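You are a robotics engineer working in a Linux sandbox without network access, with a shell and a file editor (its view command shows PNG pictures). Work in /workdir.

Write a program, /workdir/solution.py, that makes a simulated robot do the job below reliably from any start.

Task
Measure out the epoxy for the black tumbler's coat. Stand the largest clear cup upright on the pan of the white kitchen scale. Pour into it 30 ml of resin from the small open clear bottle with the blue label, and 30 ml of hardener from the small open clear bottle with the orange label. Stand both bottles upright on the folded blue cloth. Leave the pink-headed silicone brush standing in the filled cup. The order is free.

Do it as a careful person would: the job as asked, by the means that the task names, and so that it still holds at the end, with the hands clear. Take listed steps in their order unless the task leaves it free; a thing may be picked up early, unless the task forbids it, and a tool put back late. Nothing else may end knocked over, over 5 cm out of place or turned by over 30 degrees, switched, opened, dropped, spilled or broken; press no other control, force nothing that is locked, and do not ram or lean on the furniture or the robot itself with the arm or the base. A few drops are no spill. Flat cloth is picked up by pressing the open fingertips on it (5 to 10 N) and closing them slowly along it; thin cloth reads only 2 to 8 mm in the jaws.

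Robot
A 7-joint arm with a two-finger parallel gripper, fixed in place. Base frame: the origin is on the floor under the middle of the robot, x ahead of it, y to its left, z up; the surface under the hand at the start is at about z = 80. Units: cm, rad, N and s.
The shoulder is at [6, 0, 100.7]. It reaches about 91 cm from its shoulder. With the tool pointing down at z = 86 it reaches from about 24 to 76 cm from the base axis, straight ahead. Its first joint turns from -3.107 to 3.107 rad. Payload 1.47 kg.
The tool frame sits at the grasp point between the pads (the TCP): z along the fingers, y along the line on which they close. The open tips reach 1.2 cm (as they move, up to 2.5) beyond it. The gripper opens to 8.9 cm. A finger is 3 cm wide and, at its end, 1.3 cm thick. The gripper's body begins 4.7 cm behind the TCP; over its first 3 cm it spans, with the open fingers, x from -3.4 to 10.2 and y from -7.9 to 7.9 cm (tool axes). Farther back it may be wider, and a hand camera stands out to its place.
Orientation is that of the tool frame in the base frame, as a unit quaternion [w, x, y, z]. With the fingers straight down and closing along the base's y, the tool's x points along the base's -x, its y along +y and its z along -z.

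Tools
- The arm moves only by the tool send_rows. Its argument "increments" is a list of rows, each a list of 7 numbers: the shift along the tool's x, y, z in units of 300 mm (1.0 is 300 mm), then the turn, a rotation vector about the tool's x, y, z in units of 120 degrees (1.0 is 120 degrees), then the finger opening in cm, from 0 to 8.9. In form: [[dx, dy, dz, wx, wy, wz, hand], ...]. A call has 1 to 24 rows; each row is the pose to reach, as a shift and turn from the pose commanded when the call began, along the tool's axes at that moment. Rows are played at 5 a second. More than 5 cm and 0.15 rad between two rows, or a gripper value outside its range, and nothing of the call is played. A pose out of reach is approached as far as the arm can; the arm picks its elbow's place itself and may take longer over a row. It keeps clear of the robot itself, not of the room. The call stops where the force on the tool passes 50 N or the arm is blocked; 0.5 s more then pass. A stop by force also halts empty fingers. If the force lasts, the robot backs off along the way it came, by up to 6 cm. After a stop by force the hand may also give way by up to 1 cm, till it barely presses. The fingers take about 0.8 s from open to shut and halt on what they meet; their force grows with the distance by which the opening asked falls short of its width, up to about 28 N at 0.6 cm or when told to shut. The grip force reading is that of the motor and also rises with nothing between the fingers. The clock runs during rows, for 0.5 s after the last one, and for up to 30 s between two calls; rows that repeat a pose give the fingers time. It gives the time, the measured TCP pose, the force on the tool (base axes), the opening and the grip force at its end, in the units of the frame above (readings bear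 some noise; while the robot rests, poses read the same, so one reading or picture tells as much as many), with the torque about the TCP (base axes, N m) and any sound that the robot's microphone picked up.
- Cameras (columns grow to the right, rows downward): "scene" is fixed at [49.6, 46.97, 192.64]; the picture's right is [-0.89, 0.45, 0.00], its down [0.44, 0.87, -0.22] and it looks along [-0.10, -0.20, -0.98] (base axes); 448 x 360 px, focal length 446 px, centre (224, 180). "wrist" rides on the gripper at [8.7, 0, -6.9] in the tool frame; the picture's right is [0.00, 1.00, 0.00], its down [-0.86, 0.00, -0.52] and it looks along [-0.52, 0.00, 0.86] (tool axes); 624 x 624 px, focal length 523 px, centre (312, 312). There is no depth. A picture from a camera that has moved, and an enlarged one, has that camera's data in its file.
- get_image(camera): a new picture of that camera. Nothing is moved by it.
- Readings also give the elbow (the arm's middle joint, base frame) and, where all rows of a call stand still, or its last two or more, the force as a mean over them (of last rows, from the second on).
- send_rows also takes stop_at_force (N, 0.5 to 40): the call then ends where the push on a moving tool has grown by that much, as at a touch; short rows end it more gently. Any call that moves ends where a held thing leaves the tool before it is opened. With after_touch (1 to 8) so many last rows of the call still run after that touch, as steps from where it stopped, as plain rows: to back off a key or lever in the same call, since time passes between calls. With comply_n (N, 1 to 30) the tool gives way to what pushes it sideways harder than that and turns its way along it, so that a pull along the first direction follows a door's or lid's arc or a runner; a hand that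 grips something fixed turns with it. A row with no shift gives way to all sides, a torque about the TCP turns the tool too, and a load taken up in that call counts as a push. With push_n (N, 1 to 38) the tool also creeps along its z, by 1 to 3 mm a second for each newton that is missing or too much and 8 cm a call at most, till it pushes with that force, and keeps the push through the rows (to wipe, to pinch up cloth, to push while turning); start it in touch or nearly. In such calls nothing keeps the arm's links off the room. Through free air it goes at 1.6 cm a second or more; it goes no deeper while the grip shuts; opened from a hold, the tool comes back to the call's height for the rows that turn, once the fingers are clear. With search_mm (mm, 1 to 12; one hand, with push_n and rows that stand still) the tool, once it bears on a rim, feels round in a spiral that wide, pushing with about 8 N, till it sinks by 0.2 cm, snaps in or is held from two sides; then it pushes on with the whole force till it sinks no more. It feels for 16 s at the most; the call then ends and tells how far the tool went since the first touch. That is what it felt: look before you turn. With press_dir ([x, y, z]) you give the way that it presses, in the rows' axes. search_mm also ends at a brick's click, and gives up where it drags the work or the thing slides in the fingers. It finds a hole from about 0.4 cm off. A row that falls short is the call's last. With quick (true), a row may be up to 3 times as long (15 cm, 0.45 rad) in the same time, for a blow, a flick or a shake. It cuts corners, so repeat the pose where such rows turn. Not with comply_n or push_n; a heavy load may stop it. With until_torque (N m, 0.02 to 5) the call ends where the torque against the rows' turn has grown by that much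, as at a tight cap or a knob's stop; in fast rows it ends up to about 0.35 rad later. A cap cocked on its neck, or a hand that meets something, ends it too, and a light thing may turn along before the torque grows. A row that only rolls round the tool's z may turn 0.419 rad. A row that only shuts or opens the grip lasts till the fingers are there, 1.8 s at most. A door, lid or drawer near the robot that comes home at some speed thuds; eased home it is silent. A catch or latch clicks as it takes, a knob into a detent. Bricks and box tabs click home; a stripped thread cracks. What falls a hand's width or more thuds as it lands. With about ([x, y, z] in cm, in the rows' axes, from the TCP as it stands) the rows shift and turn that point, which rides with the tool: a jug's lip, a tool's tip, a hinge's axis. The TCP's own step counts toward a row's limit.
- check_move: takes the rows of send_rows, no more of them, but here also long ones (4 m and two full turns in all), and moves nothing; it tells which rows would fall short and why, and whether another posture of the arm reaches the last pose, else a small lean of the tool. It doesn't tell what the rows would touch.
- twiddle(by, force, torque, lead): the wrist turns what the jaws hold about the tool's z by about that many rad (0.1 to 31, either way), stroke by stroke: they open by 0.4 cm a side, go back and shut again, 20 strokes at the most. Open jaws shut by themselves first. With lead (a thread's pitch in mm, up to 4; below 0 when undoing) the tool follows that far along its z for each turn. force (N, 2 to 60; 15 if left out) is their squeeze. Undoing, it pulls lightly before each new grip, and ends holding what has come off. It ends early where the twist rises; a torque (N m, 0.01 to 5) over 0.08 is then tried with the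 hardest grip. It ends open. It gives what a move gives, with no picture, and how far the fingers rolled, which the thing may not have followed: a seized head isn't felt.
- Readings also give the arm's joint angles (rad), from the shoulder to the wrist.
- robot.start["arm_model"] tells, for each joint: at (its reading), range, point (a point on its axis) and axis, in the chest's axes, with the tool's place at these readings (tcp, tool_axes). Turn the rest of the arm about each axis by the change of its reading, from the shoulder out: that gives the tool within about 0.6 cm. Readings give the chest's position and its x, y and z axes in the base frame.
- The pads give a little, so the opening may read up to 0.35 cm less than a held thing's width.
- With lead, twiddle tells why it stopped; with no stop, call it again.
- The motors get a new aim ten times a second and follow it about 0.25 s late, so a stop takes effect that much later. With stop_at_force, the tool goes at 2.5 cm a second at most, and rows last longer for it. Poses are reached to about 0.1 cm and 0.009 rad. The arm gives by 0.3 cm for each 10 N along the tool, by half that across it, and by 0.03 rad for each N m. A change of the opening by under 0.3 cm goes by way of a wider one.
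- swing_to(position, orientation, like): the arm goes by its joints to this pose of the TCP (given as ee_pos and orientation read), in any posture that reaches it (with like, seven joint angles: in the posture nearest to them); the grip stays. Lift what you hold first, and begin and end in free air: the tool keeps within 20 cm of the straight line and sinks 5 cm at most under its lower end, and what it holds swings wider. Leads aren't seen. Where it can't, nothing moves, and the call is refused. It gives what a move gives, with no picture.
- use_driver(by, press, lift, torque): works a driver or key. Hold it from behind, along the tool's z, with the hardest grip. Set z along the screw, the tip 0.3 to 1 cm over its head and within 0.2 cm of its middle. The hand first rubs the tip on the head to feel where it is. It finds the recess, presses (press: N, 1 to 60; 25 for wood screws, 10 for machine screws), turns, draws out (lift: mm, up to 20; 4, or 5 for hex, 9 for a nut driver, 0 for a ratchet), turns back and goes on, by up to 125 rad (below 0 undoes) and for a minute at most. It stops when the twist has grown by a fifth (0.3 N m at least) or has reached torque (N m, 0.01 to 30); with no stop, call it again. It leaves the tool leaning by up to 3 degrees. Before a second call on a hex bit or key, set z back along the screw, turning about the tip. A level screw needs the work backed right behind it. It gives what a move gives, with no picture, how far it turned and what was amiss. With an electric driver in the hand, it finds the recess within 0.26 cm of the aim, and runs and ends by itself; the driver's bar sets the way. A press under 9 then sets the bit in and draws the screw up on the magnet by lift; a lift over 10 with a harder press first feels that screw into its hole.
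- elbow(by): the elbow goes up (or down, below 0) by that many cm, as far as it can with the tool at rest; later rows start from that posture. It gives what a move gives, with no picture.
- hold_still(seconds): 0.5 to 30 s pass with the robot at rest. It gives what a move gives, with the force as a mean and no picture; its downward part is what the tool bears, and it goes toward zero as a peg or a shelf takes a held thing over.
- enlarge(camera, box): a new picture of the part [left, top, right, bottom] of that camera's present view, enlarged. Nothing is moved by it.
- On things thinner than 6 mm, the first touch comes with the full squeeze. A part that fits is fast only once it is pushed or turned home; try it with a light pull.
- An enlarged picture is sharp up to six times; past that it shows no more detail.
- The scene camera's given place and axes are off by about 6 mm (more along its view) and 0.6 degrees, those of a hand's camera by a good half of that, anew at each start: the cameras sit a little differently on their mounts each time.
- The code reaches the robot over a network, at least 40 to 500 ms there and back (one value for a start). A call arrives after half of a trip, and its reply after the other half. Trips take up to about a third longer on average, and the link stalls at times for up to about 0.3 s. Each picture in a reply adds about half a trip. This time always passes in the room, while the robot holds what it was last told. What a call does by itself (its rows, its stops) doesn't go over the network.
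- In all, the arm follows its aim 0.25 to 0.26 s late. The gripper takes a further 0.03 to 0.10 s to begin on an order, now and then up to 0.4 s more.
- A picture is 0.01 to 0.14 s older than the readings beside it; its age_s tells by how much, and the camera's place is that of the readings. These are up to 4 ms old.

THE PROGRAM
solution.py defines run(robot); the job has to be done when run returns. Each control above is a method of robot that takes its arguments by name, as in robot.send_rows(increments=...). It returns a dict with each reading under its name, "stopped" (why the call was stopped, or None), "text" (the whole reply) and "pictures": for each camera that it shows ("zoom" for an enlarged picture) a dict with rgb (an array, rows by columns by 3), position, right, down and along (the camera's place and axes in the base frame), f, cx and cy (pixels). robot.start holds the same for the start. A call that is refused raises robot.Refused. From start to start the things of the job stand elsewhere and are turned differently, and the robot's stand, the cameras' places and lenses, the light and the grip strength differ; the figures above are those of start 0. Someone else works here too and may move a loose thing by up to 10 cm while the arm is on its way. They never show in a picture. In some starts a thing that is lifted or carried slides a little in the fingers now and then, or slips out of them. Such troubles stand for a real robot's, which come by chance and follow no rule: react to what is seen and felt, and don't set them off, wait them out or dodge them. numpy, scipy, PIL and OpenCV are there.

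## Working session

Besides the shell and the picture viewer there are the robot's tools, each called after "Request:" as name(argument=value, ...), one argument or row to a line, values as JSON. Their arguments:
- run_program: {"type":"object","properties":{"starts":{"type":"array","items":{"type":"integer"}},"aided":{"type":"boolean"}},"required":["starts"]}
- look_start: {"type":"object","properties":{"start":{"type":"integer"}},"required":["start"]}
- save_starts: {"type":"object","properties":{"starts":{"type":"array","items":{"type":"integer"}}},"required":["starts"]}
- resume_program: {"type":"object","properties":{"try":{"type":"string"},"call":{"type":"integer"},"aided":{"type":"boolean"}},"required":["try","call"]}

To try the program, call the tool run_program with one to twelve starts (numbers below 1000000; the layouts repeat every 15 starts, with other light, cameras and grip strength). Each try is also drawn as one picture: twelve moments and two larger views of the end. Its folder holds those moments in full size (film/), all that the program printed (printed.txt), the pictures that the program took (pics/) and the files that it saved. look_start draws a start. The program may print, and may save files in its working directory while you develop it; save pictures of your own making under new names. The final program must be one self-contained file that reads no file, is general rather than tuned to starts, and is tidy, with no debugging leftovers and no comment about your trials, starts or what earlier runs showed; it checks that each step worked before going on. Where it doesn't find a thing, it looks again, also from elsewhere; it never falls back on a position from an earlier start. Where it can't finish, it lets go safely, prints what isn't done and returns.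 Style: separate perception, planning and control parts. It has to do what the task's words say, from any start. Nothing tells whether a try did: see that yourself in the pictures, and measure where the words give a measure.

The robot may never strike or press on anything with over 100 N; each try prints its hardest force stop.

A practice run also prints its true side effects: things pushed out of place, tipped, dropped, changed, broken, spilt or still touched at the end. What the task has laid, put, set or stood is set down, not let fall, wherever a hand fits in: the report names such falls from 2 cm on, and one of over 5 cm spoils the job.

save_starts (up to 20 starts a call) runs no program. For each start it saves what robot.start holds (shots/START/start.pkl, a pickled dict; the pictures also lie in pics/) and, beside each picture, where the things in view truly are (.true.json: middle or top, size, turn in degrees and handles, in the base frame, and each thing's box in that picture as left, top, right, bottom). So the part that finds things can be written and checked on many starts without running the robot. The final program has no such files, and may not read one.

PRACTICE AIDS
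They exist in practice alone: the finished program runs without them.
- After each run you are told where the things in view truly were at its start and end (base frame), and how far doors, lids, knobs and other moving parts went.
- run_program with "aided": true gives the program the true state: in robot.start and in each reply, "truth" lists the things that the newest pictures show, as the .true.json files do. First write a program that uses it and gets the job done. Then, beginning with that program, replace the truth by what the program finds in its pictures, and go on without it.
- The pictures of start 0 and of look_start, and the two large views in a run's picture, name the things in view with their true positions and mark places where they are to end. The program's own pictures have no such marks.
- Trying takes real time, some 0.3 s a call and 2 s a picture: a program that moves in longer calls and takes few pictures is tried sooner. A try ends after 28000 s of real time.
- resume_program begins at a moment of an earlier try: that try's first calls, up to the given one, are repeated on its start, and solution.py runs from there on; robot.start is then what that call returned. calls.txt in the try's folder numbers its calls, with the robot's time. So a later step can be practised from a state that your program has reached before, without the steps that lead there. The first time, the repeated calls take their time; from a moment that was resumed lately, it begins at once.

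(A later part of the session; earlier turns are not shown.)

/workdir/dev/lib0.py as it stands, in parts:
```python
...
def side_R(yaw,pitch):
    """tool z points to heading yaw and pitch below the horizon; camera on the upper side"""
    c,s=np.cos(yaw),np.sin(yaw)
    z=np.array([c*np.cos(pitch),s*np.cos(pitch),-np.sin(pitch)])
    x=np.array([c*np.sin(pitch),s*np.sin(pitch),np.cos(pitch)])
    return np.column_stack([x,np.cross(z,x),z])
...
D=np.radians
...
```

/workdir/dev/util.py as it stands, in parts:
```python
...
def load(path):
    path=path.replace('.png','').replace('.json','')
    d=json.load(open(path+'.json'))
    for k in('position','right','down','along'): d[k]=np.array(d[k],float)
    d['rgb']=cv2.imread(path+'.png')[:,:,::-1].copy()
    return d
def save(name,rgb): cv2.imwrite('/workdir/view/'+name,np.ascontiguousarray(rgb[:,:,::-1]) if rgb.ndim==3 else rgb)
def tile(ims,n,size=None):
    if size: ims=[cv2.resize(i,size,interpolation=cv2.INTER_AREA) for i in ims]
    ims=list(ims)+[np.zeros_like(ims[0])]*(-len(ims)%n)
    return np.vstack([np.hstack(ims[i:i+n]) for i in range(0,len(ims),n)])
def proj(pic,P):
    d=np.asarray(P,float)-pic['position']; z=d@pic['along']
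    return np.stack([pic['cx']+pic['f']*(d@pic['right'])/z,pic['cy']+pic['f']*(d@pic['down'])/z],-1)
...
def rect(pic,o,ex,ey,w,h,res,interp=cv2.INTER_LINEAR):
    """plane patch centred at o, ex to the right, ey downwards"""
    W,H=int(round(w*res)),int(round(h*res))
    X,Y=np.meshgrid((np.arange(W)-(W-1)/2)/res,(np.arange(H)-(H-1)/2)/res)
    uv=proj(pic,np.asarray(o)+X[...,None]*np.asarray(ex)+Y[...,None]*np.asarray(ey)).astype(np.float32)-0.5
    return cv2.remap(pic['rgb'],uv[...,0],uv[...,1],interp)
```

Request:
run_program(
  starts=[1,3,4,5,6,7,8,11,12,13],
  aided=true,
)

```text
start 1: the program ran to its end; ended at 12 s after 10 calls; force stops 0; side effects: none; picture: runs/010_start1/film.png
truly, at the start (base frame, cm): large mixing cup middle [70.4, 16.4, 84.5], turned -97.0 degrees; kitchen scale pan top [46.5, 32.4, 81.8], turned -45.0 degrees; fast resin bottle middle [28.5, 35.9, 86.9], turned -128.0 degrees; folded cleaning cloth middle [18.0, 56.1, 81.0], turned -158.0 degrees; fast hardener bottle middle [56.5, 12.2, 86.9], turned -133.0 degrees; silicone brush middle [64.1, -0.8, 80.5], turned -45.0 degrees; big cup top [70.4, 16.4, 80.4], turned -97.0 degrees; kitchen scale middle [45.3, 31.1, 80.9], turned -45.0 degrees; kitchen scale tare button middle [43.1, 21.1, 81.9], slid to -0.0 (shut 0.0, open 0.2); mixing cup middle [42.1, 59.0, 83.3], turned -49.0 degrees; mixing cup middle [36.8, 65.8, 83.3], turned -63.0 degrees
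truly, at the end (base frame, cm): large mixing cup middle [70.4, 16.4, 84.5], turned -97.0 degrees; kitchen scale pan top [46.5, 32.4, 81.8], turned -45.0 degrees; fast resin bottle middle [28.5, 35.9, 86.9], turned -128.0 degrees; folded cleaning cloth middle [18.0, 56.1, 81.0], turned -158.0 degrees; fast hardener bottle middle [56.5, 12.2, 86.9], turned -133.0 degrees; silicone brush middle [64.1, -0.8, 80.5], turned -45.0 degrees; big cup top [70.4, 16.4, 80.4], turned -97.0 degrees; kitchen scale tare button middle [43.1, 21.1, 81.9], slid to -0.0 (shut 0.0, open 0.2); kitchen scale middle [45.3, 31.1, 80.9], turned -45.0 degrees
truly, parts that move: kitchen scale tare button slides from 0 (shut) to 2 (open) mm: -0 at the start, -0 to -0 on the way, -0 at the end; turner switch turns from -12 (shut) to 12 (open) degrees: -12 at the start, -12 to -12 on the way, -12 at the end; drive socket turns from 0 (shut) to 360 (open) degrees: 0 at the start, 0 to 0 on the way, 0 at the end
scene aim [41.43 22.89 80.  ] 32.86498458529485
 t 9.4 p [55.83, 4.43, 117.74] err [ 0.02  0.07 -0.26] open 8.9 gf 0.0 F [-0.3, -0.1, 0.0] q [0.719, -0.367, -0.511, 1.96, -0.267, 0.972, 0.188]  
ERR 0.4142463035441607 0.011095997880199066 time_s: 11.7
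ee_pos: [61.56, -3.32, 96.34]
orientation: [-0.106, 0.888, 0.372, 0.248]
wrist_force: [0.4, -1.1, -0.2]
ft_torque: [-0.04, 0.01, 0.0]
opening: 8.9
grip_force: 0.1
joint angles: [1.759, -0.311, -1.871, 2.075, 0.241, 0.663, -1.133]
elbow: [12.91, -9.3, 128.08]
joints allow a turn about the tool's z of: [4.363, -2.793]
chest position: [0.02, 0.03, 100.7]
chest axes: [[1.0, 0.0001, -0.0001], [-0.0001, 1.0, 0.0], [0.0001, 0.0, 1.0]]

start 3: the program ran to its end; ended at 14 s after 10 calls; force stops 0; side effects: none; picture: runs/010_start3/film.png
truly, at the start (base frame, cm): large mixing cup middle [55.4, 24.0, 84.5], turned -67.0 degrees; kitchen scale pan top [46.5, 39.5, 81.8], turned -45.0 degrees; fast resin bottle middle [39.1, 52.4, 86.9], turned 12.0 degrees; folded cleaning cloth middle [18.9, 59.1, 81.0], turned -170.0 degrees; fast hardener bottle middle [60.3, 11.8, 86.9], turned 82.0 degrees; silicone brush middle [64.1, 6.2, 80.5], turned -45.0 degrees; big cup top [55.4, 24.0, 80.4], turned -67.0 degrees; kitchen scale tare button middle [43.1, 28.2, 81.9], slid to -0.0 (shut 0.0, open 0.2)
truly, at the end (base frame, cm): large mixing cup middle [55.4, 24.0, 84.5], turned -67.0 degrees; kitchen scale pan top [46.5, 39.5, 81.8], turned -45.0 degrees; fast resin bottle middle [39.1, 52.4, 86.9], turned 12.0 degrees; folded cleaning cloth middle [18.9, 59.1, 81.0], turned -170.0 degrees; fast hardener bottle middle [60.3, 11.8, 86.9], turned 82.0 degrees; silicone brush middle [64.1, 6.2, 80.5], turned -45.0 degrees; big cup top [55.4, 24.0, 80.4], turned -67.0 degrees; ink bottle cap middle [92.7, 15.5, 87.3], turned -41.0 degrees; white ink bottle middle [92.7, 15.5, 84.3], turned -41.0 degrees; ink bottle cap middle [96.3, 11.3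, 87.3], turned -26.0 degrees; teal ink bottle middle [96.3, 11.3, 84.3], turned -26.0 degrees; ink bottle cap middle [100.3, 7.3, 87.3], turned -25.0 degrees; kitchen scale middle [45.2, 38.2, 80.9], turned -45.0 degrees; blue ink bottle middle [100.3, 7.3, 84.3], turned -25.0 degrees; red ink bottle middle [100.4, 19.4, 84.3], turned -44.0 degrees; ink bottle cap middle [104.8, 3.2, 87.3], turned -44.0 degrees
truly, parts that move: kitchen scale tare button slides from 0 (shut) to 2 (open) mm: -0 at the start, -0 to -0 on the way, -0 at the end; turner switch turns from -12 (shut) to 12 (open) degrees: -12 at the start, -12 to -12 on the way, -12 at the end
scene aim [37.55 31.73 80.  ] 45.168155994025845
 t 10.9 p [55.82, 4.35, 117.97] err [ 0.01 -0.01 -0.03] open 8.87 gf 0.1 F [0.8, 0.4, -0.3] q [0.716, -0.368, -0.506, 1.957, -0.278, 0.974, 0.197]

start 4: the program ran to its end; ended at 14 s after 10 calls; force stops 0; side effects: none; picture: runs/010_start4/film.png
truly, at the start (base frame, cm): large mixing cup middle [80.3, 16.7, 84.5], turned 25.0 degrees; kitchen scale pan top [46.5, 39.5, 81.8], turned -45.0 degrees; fast resin bottle middle [30.5, 47.9, 86.9], turned 94.0 degrees; folded cleaning cloth middle [18.1, 61.5, 81.0], turned 142.0 degrees; fast hardener bottle middle [58.6, 25.8, 86.9], turned -71.0 degrees; silicone brush middle [64.1, 6.2, 80.5], turned -45.0 degrees; big cup top [80.3, 16.7, 80.4], turned 25.0 degrees; kitchen scale tare button middle [43.1, 28.2, 81.9], slid to -0.0 (shut 0.0, open 0.2); kitchen scale middle [45.2, 38.2, 80.9], turned -45.0 degrees
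truly, at the end (base frame, cm): large mixing cup middle [80.3, 16.7, 84.5], turned 25.0 degrees; kitchen scale pan top [46.5, 39.5, 81.8], turned -45.0 degrees; fast resin bottle middle [30.5, 47.9, 86.9], turned 94.0 degrees; folded cleaning cloth middle [18.1, 61.5, 81.0], turned 142.0 degrees; fast hardener bottle middle [58.6, 25.8, 86.9], turned -71.0 degrees; silicone brush middle [64.1, 6.2, 80.5], turned -45.0 degrees; big cup top [80.3, 16.7, 80.4], turned 25.0 degrees; kitchen scale tare button middle [43.1, 28.2, 81.9], slid to -0.0 (shut 0.0, open 0.2); ink bottle cap middle [92.7, 15.5, 87.3], turned -41.0 degrees; white ink bottle middle [92.7, 15.5, 84.3], turned -41.0 degrees; ink bottle cap middle [96.3, 11.3, 87.3], turned -26.0 degrees; teal ink bottle middle [96.3, 11.3, 84.3], turned -26.0 degrees; ink bottle cap middle [100.3, 7.3, 87.3], turned -25.0 degrees; blue ink bottle middle [100.3, 7.3, 84.3], turned -25.0 degrees; kitchen scale middle [45.2, 38.2, 80.9], turned -45.0 degrees; ink bottle cap middle [100.4, 19.4, 87.3], turned -44.0 degrees
truly, parts that move: kitchen scale tare button slides from 0 (shut) to 2 (open) mm: -0 at the start, -0 to -0 on the way, -0 at the end; turner switch turns from -12 (shut) to 12 (open) degrees: -12 at the start, -12 to -12 on the way, -12 at the end
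scene aim [48.42 25.77 80.  ] 31.275713406920303
 t 10.7 p [55.78, 4.32, 118.02] err [-0.03 -0.04  0.02] open 8.89 gf 0.2 F [0.2, -0.9, -0.3] q [0.719, -0.363, -0.51, 1.948, -0.269, 0.988, 0.192]  
ERR 0.41412558481697553 0.006919234711314606 time_s: 13.0
ee_pos: [61.41, 3.03, 96.65]
orientation: [-0.101, 0.891, 0.37, 0.244]
wrist_force: [0.6, 0.3, 0.0]
ft_torque: [0.0, 0.01, 0.0]
opening: 8.89
grip_force: 0.1
joint angles: [1.075, 0.195, -1.189, 2.068, 0.848, 0.813, -1.408]
elbow: [13.95, 4.25, 129.08]
joints allow a turn about the tool's z of: [4.712, -1.571]
chest position: [0.01, -0.01, 100.71]
chest axes: [[1.0, 0.0, 0.0], [0.0, 1.0, 0.0], [0.0, 0.0, 1.0]]

start 5: the program ran to its end; ended at 15 s after 10 calls; force stops 0; side effects: none; picture: runs/010_start5/film.png
truly, at the start (base frame, cm): large mixing cup middle [73.8, -5.3, 84.5], turned 6.0 degrees; kitchen scale pan top [43.0, 28.9, 81.8], turned -45.0 degrees; fast resin bottle middle [27.3, 39.3, 86.9], turned -116.0 degrees; folded cleaning cloth middle [14.0, 50.8, 81.0], turned 45.0 degrees; fast hardener bottle middle [55.2, 8.4, 86.9], turned 54.0 degrees; silicone brush middle [60.6, -4.4, 80.5], turned -45.0 degrees; big cup top [73.8, -5.3, 80.4], turned 6.0 degrees
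truly, at the end (base frame, cm): large mixing cup middle [73.8, -5.3, 84.5], turned 6.0 degrees; kitchen scale pan top [43.0, 28.9, 81.8], turned -45.0 degrees; fast resin bottle middle [27.3, 39.3, 86.9], turned -116.0 degrees; folded cleaning cloth middle [14.0, 50.8, 81.0], turned 45.0 degrees; fast hardener bottle middle [55.2, 8.4, 86.9], turned 54.0 degrees; silicone brush middle [60.6, -4.4, 80.5], turned -45.0 degrees; big cup top [73.8, -5.3, 80.4], turned 6.0 degrees; ink bottle cap middle [89.2, 4.9, 87.3], turned -41.0 degrees; white ink bottle middle [89.2, 4.9, 84.3], turned -41.0 degrees; ink bottle cap middle [92.8, 0.7, 87.3], turned -26.0 degrees; teal ink bottle middle [92.8, 0.7, 84.3], turned -26.0 degrees; ink bottle cap middle [96.8, -3.3, 87.3], turned -25.0 degrees; kitchen scale middle [41.7, 27.6, 80.9], turned -45.0 degrees; blue ink bottle middle [96.8, -3.3, 84.3], turned -25.0 degrees; ink bottle cap middle [96.9, 8.8, 87.3], turned -44.0 degrees; red ink bottle middle [96.9, 8.8, 84.3], turned -44.0 degrees
truly, parts that move: turner switch turns from -12 (shut) to 12 (open) degrees: -12 at the start, -12 to -12 on the way, -12 at the end; drive socket turns from 0 (shut) to 360 (open) degrees: 0 at the start, 0 to 0 on the way, 0 at the end; kitchen scale tare button slides from 0 (shut) to 2 (open) mm: -0 at the start, -0 to -0 on the way, -0 at the end
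scene aim [42.51 14.39 80.  ] 21.51135752621428
ERR 0.5025578383960525 0.010132433707011503 time_s: 6.3
ee_pos: [35.12, 40.86, 118.22]
orientation: [-0.128, 0.854, 0.445, 0.235]
wrist_force: [-0.3, 0.3, 0.5]
ft_torque: [-0.04, 0.02, -0.01]
opening: 8.9
grip_force: 0.1
joint angles: [1.1, -0.307, -0.127, 1.948, -0.04, 0.958, 0.021]
elbow: [5.0, -3.83, 130.12]
joints allow a turn about the tool's z of: [3.142, -3.665]
chest position: [0.0, -0.01, 100.7]
chest axes: [[1.0, 0.0, 0.0], [0.0, 1.0, 0.0001], [0.0, -0.0001, 1.0]]
 t 11.3 p [55.82, 4.15, 118.13] err [ 0.01 -0.21  0.13] open 8.9 gf 0.0 F [0.0, -0.2, 0.0] q [0.696, -0.363, -0.496, 1.951, -0.265, 0.979, 0.187]

start 6: the program ran to its end; ended at 12 s after 10 calls; force stops 0; side effects: none; picture: runs/010_start6/film.png
truly, at the start (base frame, cm): large mixing cup middle [60.3, 16.1, 84.5], turned -69.0 degrees; kitchen scale pan top [43.0, 28.9, 81.8], turned -45.0 degrees; fast resin bottle middle [22.0, 35.5, 86.9], turned 171.0 degrees; folded cleaning cloth middle [11.2, 50.0, 81.0], turned -42.0 degrees; fast hardener bottle middle [72.1, 7.2, 86.9], turned -75.0 degrees; silicone brush middle [60.6, -4.4, 80.5], turned -45.0 degrees; big cup top [60.3, 16.1, 80.4], turned -69.0 degrees; kitchen scale tare button middle [39.5, 17.6, 81.9], slid to -0.0 (shut 0.0, open 0.2)
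truly, at the end (base frame, cm): large mixing cup middle [60.3, 16.1, 84.5], turned -69.0 degrees; kitchen scale pan top [43.0, 28.9, 81.8], turned -45.0 degrees; fast resin bottle middle [22.0, 35.5, 86.9], turned 171.0 degrees; folded cleaning cloth middle [11.2, 50.0, 81.0], turned -42.0 degrees; fast hardener bottle middle [72.1, 7.2, 86.9], turned -75.0 degrees; silicone brush middle [60.6, -4.4, 80.5], turned -45.0 degrees; big cup top [60.3, 16.1, 80.4], turned -69.0 degrees; ink bottle cap middle [89.2, 4.9, 87.3], turned -41.0 degrees; white ink bottle middle [89.2, 4.9, 84.3], turned -41.0 degrees; ink bottle cap middle [92.8, 0.7, 87.3], turned -26.0 degrees; teal ink bottle middle [92.8, 0.7, 84.3], turned -26.0 degrees; ink bottle cap middle [96.8, -3.3, 87.3], turned -25.0 degrees; blue ink bottle middle [96.8, -3.3, 84.3], turned -25.0 degrees; kitchen scale middle [41.7, 27.6, 80.9], turned -45.0 degrees; ink bottle cap middle [96.9, 8.8, 87.3], turned -44.0 degrees; red ink bottle middle [96.9, 8.8, 84.3], turned -44.0 degrees
truly, parts that move: kitchen scale tare button slides from 0 (shut) to 2 (open) mm: -0 at the start, -0 to -0 on the way, -0 at the end; turner switch turns from -12 (shut) to 12 (open) degrees: -12 at the start, -12 to -12 on the way, -12 at the end; drive socket turns from 0 (shut) to 360 (open) degrees: 0 at the start, 0 to 0 on the way, 0 at the end
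scene aim [38.37 22.07 80.  ] 34.28229294936184
 t 9.6 p [55.79, 4.69, 118.13] err [-0.02  0.33  0.13] open 8.85 gf 0.0 F [0.1, 0.1, -0.4] q [0.686, -0.358, -0.476, 1.95, -0.257, 0.979, 0.192]

start 7: the program ran to its end; ended at 11 s after 10 calls; force stops 0; side effects: none; picture: runs/010_start7/film.png
truly, at the start (base frame, cm): large mixing cup middle [60.1, 21.8, 84.5], turned 99.0 degrees; kitchen scale pan top [43.0, 35.9, 81.8], turned -45.0 degrees; fast resin bottle middle [21.8, 42.8, 86.9], turned -21.0 degrees; folded cleaning cloth middle [16.3, 58.7, 81.0], turned -45.0 degrees; fast hardener bottle middle [70.7, 10.9, 86.9], turned -28.0 degrees; silicone brush middle [60.6, 2.7, 80.5], turned -45.0 degrees; big cup top [60.1, 21.8, 80.4], turned 99.0 degrees
truly, at the end (base frame, cm): large mixing cup middle [60.1, 21.8, 84.5], turned 99.0 degrees; kitchen scale pan top [43.0, 35.9, 81.8], turned -45.0 degrees; fast resin bottle middle [21.8, 42.8, 86.9], turned -21.0 degrees; folded cleaning cloth middle [16.3, 58.7, 81.0], turned -45.0 degrees; fast hardener bottle middle [70.7, 10.9, 86.9], turned -28.0 degrees; silicone brush middle [60.6, 2.7, 80.5], turned -45.0 degrees; big cup top [60.1, 21.8, 80.4], turned 99.0 degrees; kitchen scale tare button middle [39.5, 24.7, 81.9], slid to -0.0 (shut 0.0, open 0.2); ink bottle cap middle [89.2, 11.9, 87.3], turned -41.0 degrees; white ink bottle middle [89.2, 11.9, 84.3], turned -41.0 degrees; kitchen scale middle [41.7, 34.6, 80.9], turned -45.0 degrees; ink bottle cap middle [96.9, 15.9, 87.3], turned -44.0 degrees; red ink bottle middle [96.9, 15.9, 84.3], turned -44.0 degrees
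truly, parts that move: turner switch turns from -12 (shut) to 12 (open) degrees: -12 at the start, -12 to -12 on the way, -12 at the end; kitchen scale tare button slides from 0 (shut) to 2 (open) mm: -0 at the start, -0 to -0 on the way, -0 at the end; drive socket turns from 0 (shut) to 360 (open) degrees: 0 at the start, 0 to 0 on the way, 0 at the end
scene aim [39.11 35.08 80.  ] 46.65109351118641
 t 9.1 p [55.87, 4.43, 117.81] err [ 0.06  0.07 -0.19] open 8.9 gf 0.0 F [0.2, 0.3, 0.7] q [0.684, -0.358, -0.485, 1.957, -0.25, 0.97, 0.176]

start 8: the program ran to its end; ended at 11 s after 10 calls; force stops 0; side effects: none; picture: runs/010_start8/film.png
truly, at the start (base frame, cm): large mixing cup middle [75.8, 17.7, 84.5], turned 151.0 degrees; kitchen scale pan top [46.5, 39.5, 81.8], turned -45.0 degrees; fast resin bottle middle [40.6, 54.8, 86.9], turned 115.0 degrees; folded cleaning cloth middle [20.6, 59.3, 81.0], turned 115.0 degrees; fast hardener bottle middle [48.8, 20.0, 86.9], turned -36.0 degrees; silicone brush middle [64.1, 6.2, 80.5], turned -45.0 degrees; big cup top [75.8, 17.7, 80.4], turned 151.0 degrees; kitchen scale tare button middle [43.1, 28.2, 81.9], slid to -0.0 (shut 0.0, open 0.2); kitchen scale middle [45.2, 38.2, 80.9], turned -45.0 degrees
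truly, at the end (base frame, cm): large mixing cup middle [75.8, 17.7, 84.5], turned 151.0 degrees; kitchen scale pan top [46.5, 39.5, 81.8], turned -45.0 degrees; fast resin bottle middle [40.6, 54.8, 86.9], turned 115.0 degrees; folded cleaning cloth middle [20.6, 59.3, 81.0], turned 115.0 degrees; fast hardener bottle middle [48.8, 20.0, 86.9], turned -36.0 degrees; silicone brush middle [64.1, 6.2, 80.5], turned -45.0 degrees; big cup top [75.8, 17.7, 80.4], turned 151.0 degrees; ink bottle cap middle [92.7, 15.5, 87.3], turned -41.0 degrees; white ink bottle middle [92.7, 15.5, 84.3], turned -41.0 degrees; kitchen scale middle [45.2, 38.2, 80.9], turned -45.0 degrees
truly, parts that move: kitchen scale tare button slides from 0 (shut) to 2 (open) mm: -0 at the start, -0 to -0 on the way, -0 at the end; turner switch turns from -12 (shut) to 12 (open) degrees: -12 at the start, -12 to -12 on the way, -12 at the end
scene aim [41.5  25.72 80.  ] 35.92052587105778
ERR 0.41222095992152996 0.004895321022299651 time_s: 4.8
ee_pos: [35.07, 40.96, 118.13]
orientation: [-0.123, 0.854, 0.447, 0.236]
wrist_force: [-0.7, 1.0, -0.4]
ft_torque: [-0.01, 0.03, -0.01]
opening: 8.89
grip_force: 0.1
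joint angles: [1.138, -0.307, -0.155, 1.948, -0.065, 0.958, 0.037]
elbow: [4.82, -3.92, 129.8]
joints allow a turn about the tool's z of: [3.142, -3.665]
chest position: [-0.01, 0.0, 100.7]
chest axes: [[1.0, -0.0001, 0.0], [0.0001, 1.0, 0.0], [0.0, 0.0, 1.0]]
ERR 0.46337874087611347 0.006093520904997075 time_s: 8.9
ee_pos: [56.2, 4.52, 117.81]
orientation: [-0.014, 0.963, 0.044, 0.267]
wrist_force: [0.1, -0.1, -0.4]
ft_torque: [0.01, -0.01, 0.01]
opening: 8.89
grip_force: 0.1
joint angles: [0.724, -0.354, -0.517, 1.95, -0.265, 0.97, 0.187]
elbow: [3.27, -5.78, 130.08]
joints allow a turn about the tool's z of: [2.967, -3.665]
chest position: [-0.01, 0.0, 100.7]
chest axes: [[1.0, 0.0, 0.0], [0.0, 1.0, 0.0], [0.0, 0.0, 1.0]]
 t 8.9 p [56.2, 4.52, 117.81] err [ 0.39  0.16 -0.19] open 8.89 gf 0.1 F [0.1, -0.1, -0.4] q [0.724, -0.354, -0.517, 1.95, -0.265, 0.97, 0.187]  
ERR 0.5446099521676047 0.004214974583019395 time_s: 10.9
ee_pos: [61.67, 3.74, 96.29]
orientation: [-0.104, 0.89, 0.37, 0.247]
wrist_force: [-0.6, 1.0, 0.1]
ft_torque: [0.0, 0.02, 0.0]
opening: 8.89
grip_force: 0.0
joint angles: [1.066, 0.211, -1.169, 2.068, 0.883, 0.806, -1.422]
elbow: [14.43, 4.61, 128.74]
joints allow a turn about the tool's z of: [4.712, -1.571]
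chest position: [-0.0, 0.01, 100.7]
chest axes: [[1.0, 0.0, 0.0], [0.0, 1.0, 0.0], [0.0, 0.0, 1.0]]

start 11: the program ran to its end; ended at 11 s after 10 calls; force stops 0; side effects: none; picture: runs/010_start11/film.png
truly, at the start (base frame, cm): large mixing cup middle [62.8, 33.5, 84.5], turned -160.0 degrees; kitchen scale pan top [46.5, 39.5, 81.8], turned -45.0 degrees; fast resin bottle middle [23.7, 43.8, 86.9], turned 38.0 degrees; folded cleaning cloth middle [20.9, 63.1, 81.0], turned -147.0 degrees; fast hardener bottle middle [58.4, 19.5, 86.9], turned -36.0 degrees; silicone brush middle [64.1, 6.2, 80.5], turned -45.0 degrees; big cup top [62.8, 33.5, 80.4], turned -160.0 degrees; kitchen scale tare button middle [43.1, 28.2, 81.9], slid to -0.0 (shut 0.0, open 0.2)
truly, at the end (base frame, cm): large mixing cup middle [62.8, 33.5, 84.5], turned -160.0 degrees; kitchen scale pan top [46.5, 39.5, 81.8], turned -45.0 degrees; fast resin bottle middle [23.7, 43.8, 86.9], turned 38.0 degrees; folded cleaning cloth middle [20.9, 63.1, 81.0], turned -147.0 degrees; fast hardener bottle middle [58.4, 19.5, 86.9], turned -36.0 degrees; silicone brush middle [64.1, 6.2, 80.5], turned -45.0 degrees; big cup top [62.8, 33.5, 80.4], turned -160.0 degrees; kitchen scale tare button middle [43.1, 28.2, 81.9], slid to -0.0 (shut 0.0, open 0.2); kitchen scale middle [45.2, 38.2, 80.9], turned -45.0 degrees
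truly, parts that move: kitchen scale tare button slides from 0 (shut) to 2 (open) mm: -0 at the start, -0 to -0 on the way, -0 at the end; turner switch turns from -12 (shut) to 12 (open) degrees: -12 at the start, -12 to -12 on the way, -12 at the end
scene aim [39.3  28.88 80.  ] 40.93640655282987
 t 9.1 p [55.65, 4.25, 118.04] err [-0.16 -0.11  0.04] open 8.87 gf 0.1 F [1.0, -1.6, 0.2] q [0.707, -0.367, -0.499, 1.953, -0.269, 0.986, 0.192]

start 12: the program ran to its end; ended at 12 s after 10 calls; force stops 0; side effects: none; picture: runs/010_start12/film.png
truly, at the start (base frame, cm): large mixing cup middle [47.9, 24.3, 84.5], turned 130.0 degrees; kitchen scale pan top [35.9, 35.9, 81.8], turned -45.0 degrees; fast resin bottle middle [18.7, 41.2, 86.9], turned -176.0 degrees; folded cleaning cloth middle [8.1, 57.1, 81.0], turned -61.0 degrees; fast hardener bottle middle [50.0, 9.8, 86.9], turned 143.0 degrees; silicone brush middle [53.5, 2.7, 80.5], turned -45.0 degrees; big cup top [47.9, 24.3, 80.4], turned 130.0 degrees; kitchen scale middle [34.6, 34.7, 80.9], turned -45.0 degrees; turner switch middle [49.2, 63.9, 94.1], turned to -12.0 degrees (shut -12.0, open 12.0); kitchen scale tare button middle [32.4, 24.7, 81.9], slid to -0.0 (shut 0.0, open 0.2); drive socket middle [52.8, 60.4, 89.6], turned to 0.0 degrees (shut 0.0, open 360.0); mixing cup middle [31.4, 62.6, 83.3], turned -48.0 degrees; cup turner middle [57.7, 55.4, 86.9], turned -45.0 degrees; turner arm middle [64.0, 49.2, 89.6], turned 135.0 degrees; mixing cup middle [26.1, 69.3, 83.3], turned -63.0 degrees; black tumbler middle [71.8, 41.4, 89.5], turned 135.0 degrees
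truly, at the end (base frame, cm): large mixing cup middle [47.9, 24.3, 84.5], turned 130.0 degrees; kitchen scale pan top [35.9, 35.9, 81.8], turned -45.0 degrees; fast resin bottle middle [18.7, 41.2, 86.9], turned -176.0 degrees; folded cleaning cloth middle [8.1, 57.1, 81.0], turned -61.0 degrees; fast hardener bottle middle [50.0, 9.8, 86.9], turned 143.0 degrees; silicone brush middle [53.5, 2.7, 80.5], turned -45.0 degrees; big cup top [47.9, 24.3, 80.4], turned 130.0 degrees; kitchen scale tare button middle [32.4, 24.7, 81.9], slid to -0.0 (shut 0.0, open 0.2); ink bottle cap middle [82.1, 12.0, 87.3], turned -41.0 degrees; white ink bottle middle [82.1, 12.0, 84.3], turned -41.0 degrees; ink bottle cap middle [85.7, 7.8, 87.3], turned -26.0 degrees; teal ink bottle middle [85.7, 7.8, 84.3], turned -26.0 degrees; kitchen scale middle [34.6, 34.7, 80.9], turned -45.0 degrees; ink bottle cap middle [89.8, 15.9, 87.3], turned -44.0 degrees; red ink bottle middle [89.8, 15.9, 84.3], turned -44.0 degrees
truly, parts that move: turner switch turns from -12 (shut) to 12 (open) degrees: -12 at the start, -12 to -12 on the way, -12 at the end; kitchen scale tare button slides from 0 (shut) to 2 (open) mm: -0 at the start, -0 to -0 on the way, -0 at the end; drive socket turns from 0 (shut) to 360 (open) degrees: 0 at the start, 0 to 0 on the way, 0 at the end
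scene aim [28.31 30.04 80.  ] 53.398482747748155
 t 9.5 p [55.81, 4.49, 118.09] err [0.   0.13 0.09] open 8.89 gf 0.0 F [0.5, -0.5, -0.1] q [0.689, -0.36, -0.483, 1.953, -0.258, 0.976, 0.185]

start 13: the program ran to its end; ended at 16 s after 10 calls; force stops 0; side effects: none; picture: runs/010_start13/film.png
truly, at the start (base frame, cm): large mixing cup middle [58.5, 23.4, 84.5], turned 149.0 degrees; kitchen scale pan top [43.0, 28.8, 81.8], turned -45.0 degrees; fast resin bottle middle [35.8, 46.1, 86.9], turned -7.0 degrees; folded cleaning cloth middle [15.6, 49.4, 81.0], turned -136.0 degrees; fast hardener bottle middle [50.4, 4.0, 86.9], turned -4.0 degrees; silicone brush middle [60.6, -4.4, 80.5], turned -45.0 degrees; big cup top [58.5, 23.4, 80.4], turned 149.0 degrees; kitchen scale middle [41.7, 27.6, 80.9], turned -45.0 degrees; kitchen scale tare button middle [39.5, 17.6, 81.9], slid to -0.0 (shut 0.0, open 0.2)
truly, at the end (base frame, cm): large mixing cup middle [58.5, 23.4, 84.5], turned 149.0 degrees; kitchen scale pan top [43.0, 28.8, 81.8], turned -45.0 degrees; fast resin bottle middle [35.8, 46.1, 86.9], turned -7.0 degrees; folded cleaning cloth middle [15.6, 49.4, 81.0], turned -136.0 degrees; fast hardener bottle middle [50.4, 4.0, 86.9], turned -4.0 degrees; silicone brush middle [60.6, -4.4, 80.5], turned -45.0 degrees; big cup top [58.5, 23.4, 80.4], turned 149.0 degrees; kitchen scale tare button middle [39.5, 17.6, 81.9], slid to -0.0 (shut 0.0, open 0.2); ink bottle cap middle [89.2, 4.9, 87.3], turned -41.0 degrees; white ink bottle middle [89.2, 4.9, 84.3], turned -41.0 degrees; ink bottle cap middle [92.8, 0.7, 87.3], turned -26.0 degrees; teal ink bottle middle [92.8, 0.7, 84.3], turned -26.0 degrees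; ink bottle cap middle [96.8, -3.3, 87.3], turned -25.0 degrees; kitchen scale middle [41.7, 27.6, 80.9], turned -45.0 degrees; blue ink bottle middle [96.8, -3.3, 84.3], turned -25.0 degrees; ink bottle cap middle [96.9, 8.8, 87.3], turned -44.0 degrees
truly, parts that move: kitchen scale tare button slides from 0 (shut) to 2 (open) mm: -0 at the start, -0 to -0 on the way, -0 at the end; turner switch turns from -12 (shut) to 12 (open) degrees: -12 at the start, -12 to -12 on the way, -12 at the end; drive socket turns from 0 (shut) to 360 (open) degrees: 0 at the start, 0 to 0 on the way, 0 at the end
scene aim [37.68 21.77 80.  ] 34.497048166567915
 t 12.1 p [55.7, 4.18, 117.98] err [-0.11 -0.18 -0.02] open 8.88 gf 0.0 F [-0.7, -0.6, -0.3] q [0.686, -0.365, -0.485, 1.958, -0.26, 0.976, 0.185]
```

```bash
cd /workdir; ls -la --time-style=full-iso runs/010*/printed.txt; ls runs/010_start1/pics
```

```text
-rw-r--r-- 1 agent agent  684 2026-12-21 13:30:27.654915721 +0000 runs/010_start1/printed.txt
-rw-r--r-- 1 agent agent  196 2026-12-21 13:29:32.894913833 +0000 runs/010_start11/printed.txt
-rw-r--r-- 1 agent agent  194 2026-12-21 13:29:33.026913838 +0000 runs/010_start12/printed.txt
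-rw-r--r-- 1 agent agent  198 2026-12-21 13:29:35.134913911 +0000 runs/010_start13/printed.txt
-rw-r--r-- 1 agent agent  198 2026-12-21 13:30:01.911763889 +0000 runs/010_start3/printed.txt
-rw-r--r-- 1 agent agent  670 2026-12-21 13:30:28.566915752 +0000 runs/010_start4/printed.txt
-rw-r--r-- 1 agent agent  675 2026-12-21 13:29:34.902913903 +0000 runs/010_start5/printed.txt
-rw-r--r-- 1 agent agent  195 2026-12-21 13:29:58.790914726 +0000 runs/010_start6/printed.txt
-rw-r--r-- 1 agent agent  192 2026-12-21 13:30:00.086914771 +0000 runs/010_start7/printed.txt
-rw-r--r-- 1 agent agent 1622 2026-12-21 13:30:01.422914817 +0000 runs/010_start8/printed.txt
000_scene.json
000_scene.png
000_wrist.json
000_wrist.png
002_wrist.json
002_wrist.png
005_wrist.json
005_wrist.png
007_wrist.json
007_wrist.png
009_wrist.json
009_wrist.png
012_wrist.json
012_wrist.png
```

```bash
cd /workdir; python3 -c "
import sys; sys.path.insert(0,'dev')
from util import *
ims=[]
for s in (4,8,12):
    ims+=[load(f)['rgb'] for f in sorted(glob.glob(f'runs/010_start{s}/pics/*_wrist.png'))[1:]]
save('a.png',tile(ims,5,(390,390)))
"
```

```text
(no output)
```

View /workdir/view/a.png

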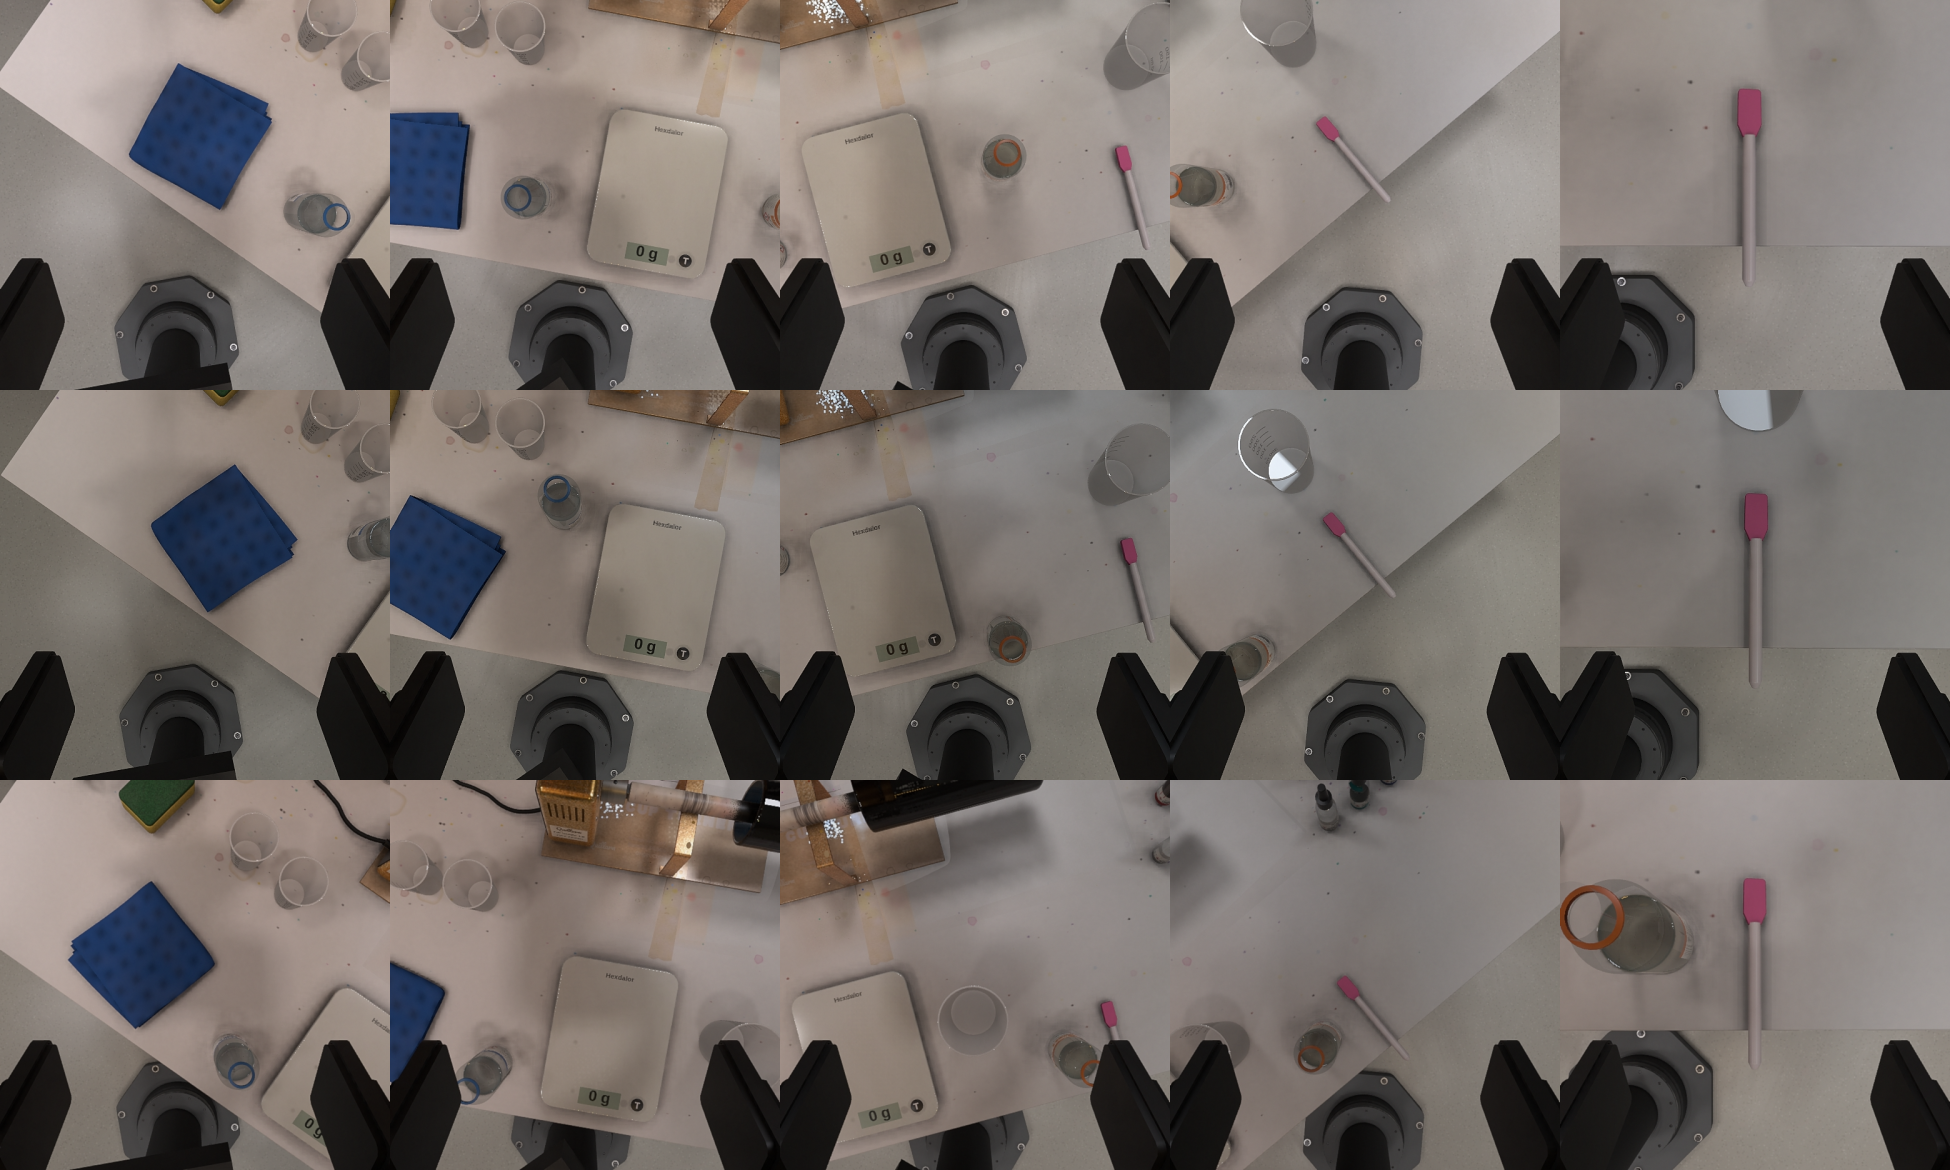

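```bash
cd /workdir; cat > dev/t3.py <<'EOF'
import sys; sys.path.insert(0,'dev')
from util import *
c=np.sqrt(.5); ex=np.array([c,-c,0]); ey=np.array([-c,-c,0])
RES=40
def frame(p,o):
    # align on the display rectangle via greenness
    for it in range(3):
        im=cv2.GaussianBlur(rect(p,o,ex,ey,8,4,RES).astype(np.float32),(0,0),1.5)+1
        g=np.log(im[...,1])-.5*np.log(im[...,0])-.5*np.log(im[...,2])
        T=np.zeros((int(3*RES),int(6.6*RES)),np.float32); T[int(.3*RES):int(2.7*RES),int(.3*RES):int(6.3*RES)]=1
        r=cv2.matchTemplate(g,T,cv2.TM_CCOEFF_NORMED); _,m,_,l=cv2.minMaxLoc(r)
        o=o+ex*(l[0]-(r.shape[1]-1)/2)/RES+ey*(l[1]-(r.shape[0]-1)/2)/RES
    return o,m
vals=[14,14,14,15,16,17,19,20,23,25,27,30,32,36,41,45,51,56,62,67,73,79,85]
fs=sorted(glob.glob('runs/008_start0/pics/*_wrist.png'))[-25:-2]
inks={}
for f,v in zip(fs,vals):
    p=load(f); o,m=frame(p,np.array([48.8,34.6,81.8])+ey*8.9)
    g=rect(p,o,ex,ey,6,2.4,RES).astype(np.float32).mean(2)
    bg=cv2.blur(cv2.morphologyEx(g,cv2.MORPH_CLOSE,np.ones((25,25))),(9,9)); ink=1-g/bg; ink/=np.percentile(ink,92)
    inks[v]=ink
G=np.mean(list(inks.values()),0)
print('g cols',np.where(G[:,140:].max(0)>.5)[0][[0,-1]]+140,'rows',np.where(G[:,140:].max(1)>.5)[0][[0,-1]],'digit rows',np.where(G[:,20:130].max(1)>.3)[0][[0,-1]])
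for a,b in((14,41),(15,51),(23,32),(27,62),(56,45),(73,17)):
    d=str(a)[0]; A=inks[a][:,28:84]; r=cv2.matchTemplate(inks[b][:,60:150],A,cv2.TM_CCOEFF_NORMED); print(a,b,r.argmax()+60-28,r.max())
pickle.dump(inks,open('dev/inks.pkl','wb'))
ims=[(255-np.clip(inks[v],0,1)*255).astype(np.uint8) for v in inks]
ims=[cv2.cvtColor(i,cv2.COLOR_GRAY2RGB) for i in ims]
big=[]
for s,n in((1,'005'),(4,'005'),(8,'005'),(12,'005'),(13,'005')):
    p=load(sorted(glob.glob(f'runs/010_start{s}/pics/*_wrist.png'))[2]); T=[t for t in json.load(open(f'shots/{s}/pics/000_scene.true.json'))['things'] if t['name']=='kitchen scale pan'][0]
    o,m=frame(p,np.array(T['top'])+ey*10.7); d=o-np.array(T['top'])
    im=rect(p,o+ex*2,ex,ey,12,4.8,20); g=cv2.GaussianBlur(im[:,150:].mean(2),(0,0),1); yy,xx=np.where(g<(g.min()+np.median(g))/2); (u,v),r=cv2.minEnclosingCircle(np.c_[xx,yy].astype(np.float32))
    print(s,m,'display from pan',d@ex,d@ey,'button from display',(u+150-119.5)/20+2,(v-47.5)/20,r/20)
    ims.append(im)
    if s==1: ims.append(rect(p,o,ex,ey,6,2.4,RES))
for f in('152','161'):
    p=load(f'runs/009_start0/pics/{f}_wrist'); o,m=frame(p,np.array([48.8,34.6,81.8])+ey*8.9+ex*.4); ims.append(rect(p,o,ex,ey,6,2.4,RES)*2)
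save('a.png',tile(ims,6))
EOF
python3 dev/t3.py
```

```text
g cols [156 200] rows [22 87] digit rows [ 7 69]
14 41 49 0.96119046
15 51 49 0.9819902
23 32 48 0.97431993
27 62 49 0.96137047
56 45 49 0.9579343
73 17 49 0.9597568
1 0.8818241953849792 display from pan 0.12499999999999882 10.45 button from display 7.223448944091797 0.04988384246826172 2.4435667037963866
4 0.903419554233551 display from pan -0.07500000000000359 10.675000000000004 button from display 5.5765625 0.008035659790039062 0.9168975830078125
8 0.8457813858985901 display from pan 0.27499999999999325 10.550000000000002 button from display 5.53460807800293 0.05564060211181641 0.9170199394226074
12 0.898303210735321 display from pan -0.22500000000000056 10.625 button from display 5.462253761291504 -0.01356678009033203 0.8991098403930664
13 0.8997802138328552 display from pan 0.3250000000000007 10.149999999999999 button from display 6.625 -0.675 2.1708343505859373
```

View /workdir/view/a.png

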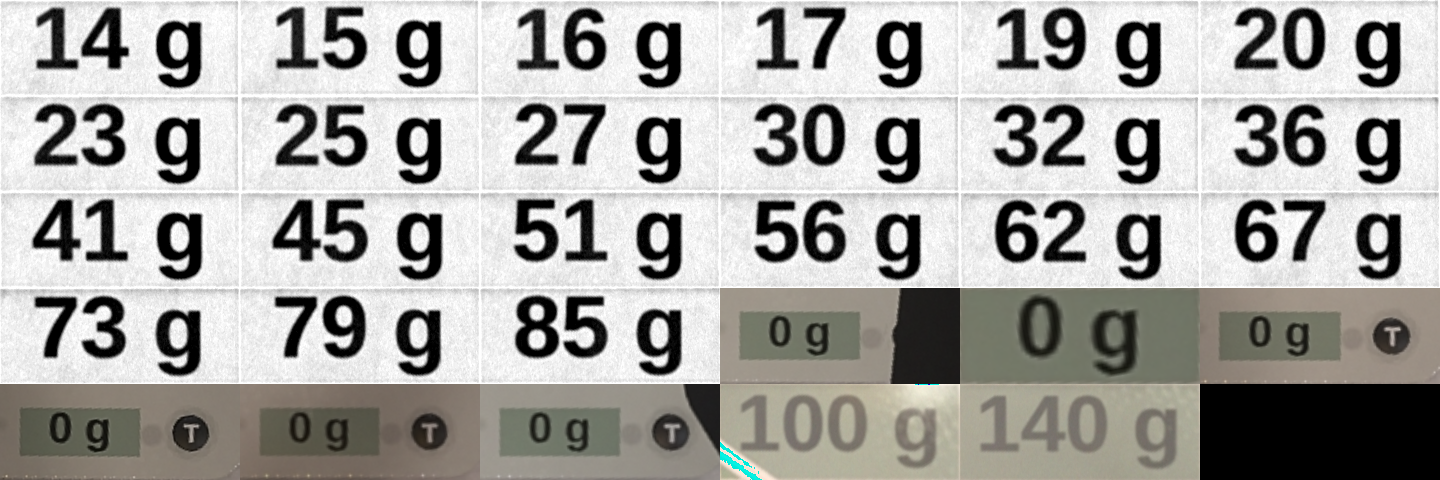

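```bash
cd /workdir; cat > dev/t4.py <<'EOF'
import sys; sys.path.insert(0,'dev')
from util import *; from lib0 import *
inks=pickle.load(open('dev/inks.pkl','rb'))
acc={d:[] for d in '0123456789g'}
for v,ink in inks.items():
    for d,x in zip(str(v)+'g',(56,104.7,178)):
        y=55 if d=='g' else 38.5
        acc[d].append(cv2.getRectSubPix(ink.astype(np.float32),(48,66),(x-.5,y-.5)))
for d,l in acc.items():
    m=cv2.resize(np.mean(l,0),(16,22),interpolation=cv2.INTER_AREA); m=m/np.percentile(m,92)>.55
    print(f'    "{d}": "'+''.join('%04x'%int(''.join('1' if b else '0' for b in r),2) for r in m)+'",')
P=D(30); lipT=side_R(0,P).T@np.array([1.17,0,6.3])
for al in (15,22,28,35):
  for th,dz in((70,0),(75,0),(80,0),(85,0),(80,-.7),(60,0),(50,0),(70,5)):
    R=side_R(D(al),P+D(th)); lip=-1.4*np.array([np.cos(D(al)),np.sin(D(al)),0]); lip[2]=90.8+2.6+13*np.cos(D(th))**1.5+dz
    p=lip-R@lipT; pic=dict(position=p+R@[8.7,0,-6.9],right=R[:,1],down=R@[-.856,0,-.518],along=R@[-.518,0,.856],f=523,cx=312,cy=312)
    C=np.array([[-10.5+a,b,81.8] for a in(-1.1,1.1) for b in(-2.3,0,2.3)]); uv=proj(pic,C)
    t=(90.8-81.8)/(pic['position'][2]-81.8); X=C+(pic['position']-C)*t; r=np.hypot(X[:,0],X[:,1])
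    print(al,th,dz,'u',uv[:,0].min().round(),uv[:,0].max().round(),'v',uv[:,1].min().round(),uv[:,1].max().round(),'r at rim',r.min().round(2),r.max().round(2))
EOF
python3 dev/t4.py
```

```text
    "0": "000007e01ff03ff83c7c3c3c783c783e783e781e781e781e781e783e783e783c3c3c3c7c3ff81ff00fe00000",
    "1": "000003e00fe01fe03fe039e021e001e001e001e001e001e001e001e001e001e001e001e03ffe3ffe3ffe0000",
    "2": "000007e01ff83ffc3e3c7c3e381e003e003c007c00f801f003e007c00f801f003e003c007ffe7ffe7ffe0000",
    "3": "000007e01ff83ffc7c7c783c383c003c003c01f803f003f003fc003c001e001e781e7c3e7ffc3ffc1ff00180",
    "4": "000000f800f801f803f803f807f80f780e781e783c7838787878707cffffffff7fff00780078007800380000",
    "5": "00003ffc3ffc3ffc3c003c003c003c003ff03ffc3ffc7c3e001e001e001e001e781e7c3e3ffc1ff80ff00000",
    "6": "000003e00ff81ffc3e3c3c1c3c00780078407bf87ffc7f7c7c3e781e781e781e3c1e3c3e1ffc1ffc07f00080",
    "7": "00007ffe7ffe7ffe003e003c0038007800f000f001e001e003c003c007c0078007800f800f800f000f000000",
    "8": "000007f01ffc3ffc3c3e3c1e3c1e3c1e3e3c1ffc0ff81ffc3e3e3c1e781f781f7c1f7c1e3e7e1ffc0ff80000",
    "9": "00000fe01ff03ff87c7c783c783e781e781e783e7c3e3ffe3ffe0fde001e001c183c7c7c3ff81ff00fe00000",
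    "g": "0f8e1ffe3ffe3c3e7c1e781e781e781e781e781e781e7c1e3e3e3ffe1fde031e001e181e3c3e3ffc1ff803e0",
15 70 0 u 189.0 307.0 v 206.0 273.0 r at rim 3.85 5.17
15 75 0 u 184.0 307.0 v 183.0 251.0 r at rim 3.29 4.55
15 80 0 u 179.0 306.0 v 159.0 228.0 r at rim 2.7 3.91
15 85 0 u 174.0 306.0 v 133.0 203.0 r at rim 2.12 3.27
15 80 -0.7 u 176.0 306.0 v 171.0 240.0 r at rim 2.41 3.56
15 60 0 u 199.0 307.0 v 255.0 319.0 r at rim 4.84 6.27
15 50 0 u 206.0 308.0 v 308.0 370.0 r at rim 5.65 7.15
15 70 5 u 207.0 308.0 v 152.0 214.0 r at rim 5.03 6.59
22 70 0 u 156.0 278.0 v 192.0 270.0 r at rim 3.9 5.24
22 75 0 u 149.0 277.0 v 168.0 247.0 r at rim 3.36 4.65
22 80 0 u 142.0 275.0 v 143.0 225.0 r at rim 2.77 4.03
22 85 0 u 135.0 274.0 v 117.0 200.0 r at rim 2.16 3.43
22 80 -0.7 u 138.0 274.0 v 155.0 236.0 r at rim 2.46 3.69
22 60 0 u 169.0 281.0 v 241.0 316.0 r at rim 4.87 6.3
22 50 0 u 180.0 283.0 v 295.0 366.0 r at rim 5.65 7.16
22 70 5 u 179.0 283.0 v 139.0 211.0 r at rim 5.07 6.64
28 70 0 u 128.0 254.0 v 177.0 264.0 r at rim 3.96 5.31
28 75 0 u 119.0 251.0 v 152.0 242.0 r at rim 3.42 4.74
28 80 0 u 110.0 248.0 v 127.0 219.0 r at rim 2.82 4.15
28 85 0 u 101.0 245.0 v 100.0 194.0 r at rim 2.22 3.58
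28 80 -0.7 u 105.0 247.0 v 139.0 231.0 r at rim 2.51 3.82
28 60 0 u 144.0 259.0 v 228.0 310.0 r at rim 4.89 6.34
28 50 0 u 158.0 263.0 v 283.0 361.0 r at rim 5.66 7.17
28 70 5 u 156.0 263.0 v 126.0 206.0 r at rim 5.11 6.69
35 70 0 u 95.0 225.0 v 156.0 255.0 r at rim 4.03 5.41
35 75 0 u 84.0 221.0 v 130.0 232.0 r at rim 3.48 4.86
35 80 0 u 72.0 217.0 v 104.0 209.0 r at rim 2.9 4.31
35 85 0 u 60.0 212.0 v 76.0 184.0 r at rim 2.34 3.78
35 80 -0.7 u 66.0 215.0 v 116.0 221.0 r at rim 2.6 3.98
35 60 0 u 116.0 233.0 v 209.0 301.0 r at rim 4.93 6.39
35 50 0 u 133.0 239.0 v 266.0 352.0 r at rim 5.67 7.18
35 70 5 u 129.0 238.0 v 107.0 197.0 r at rim 5.17 6.76
```

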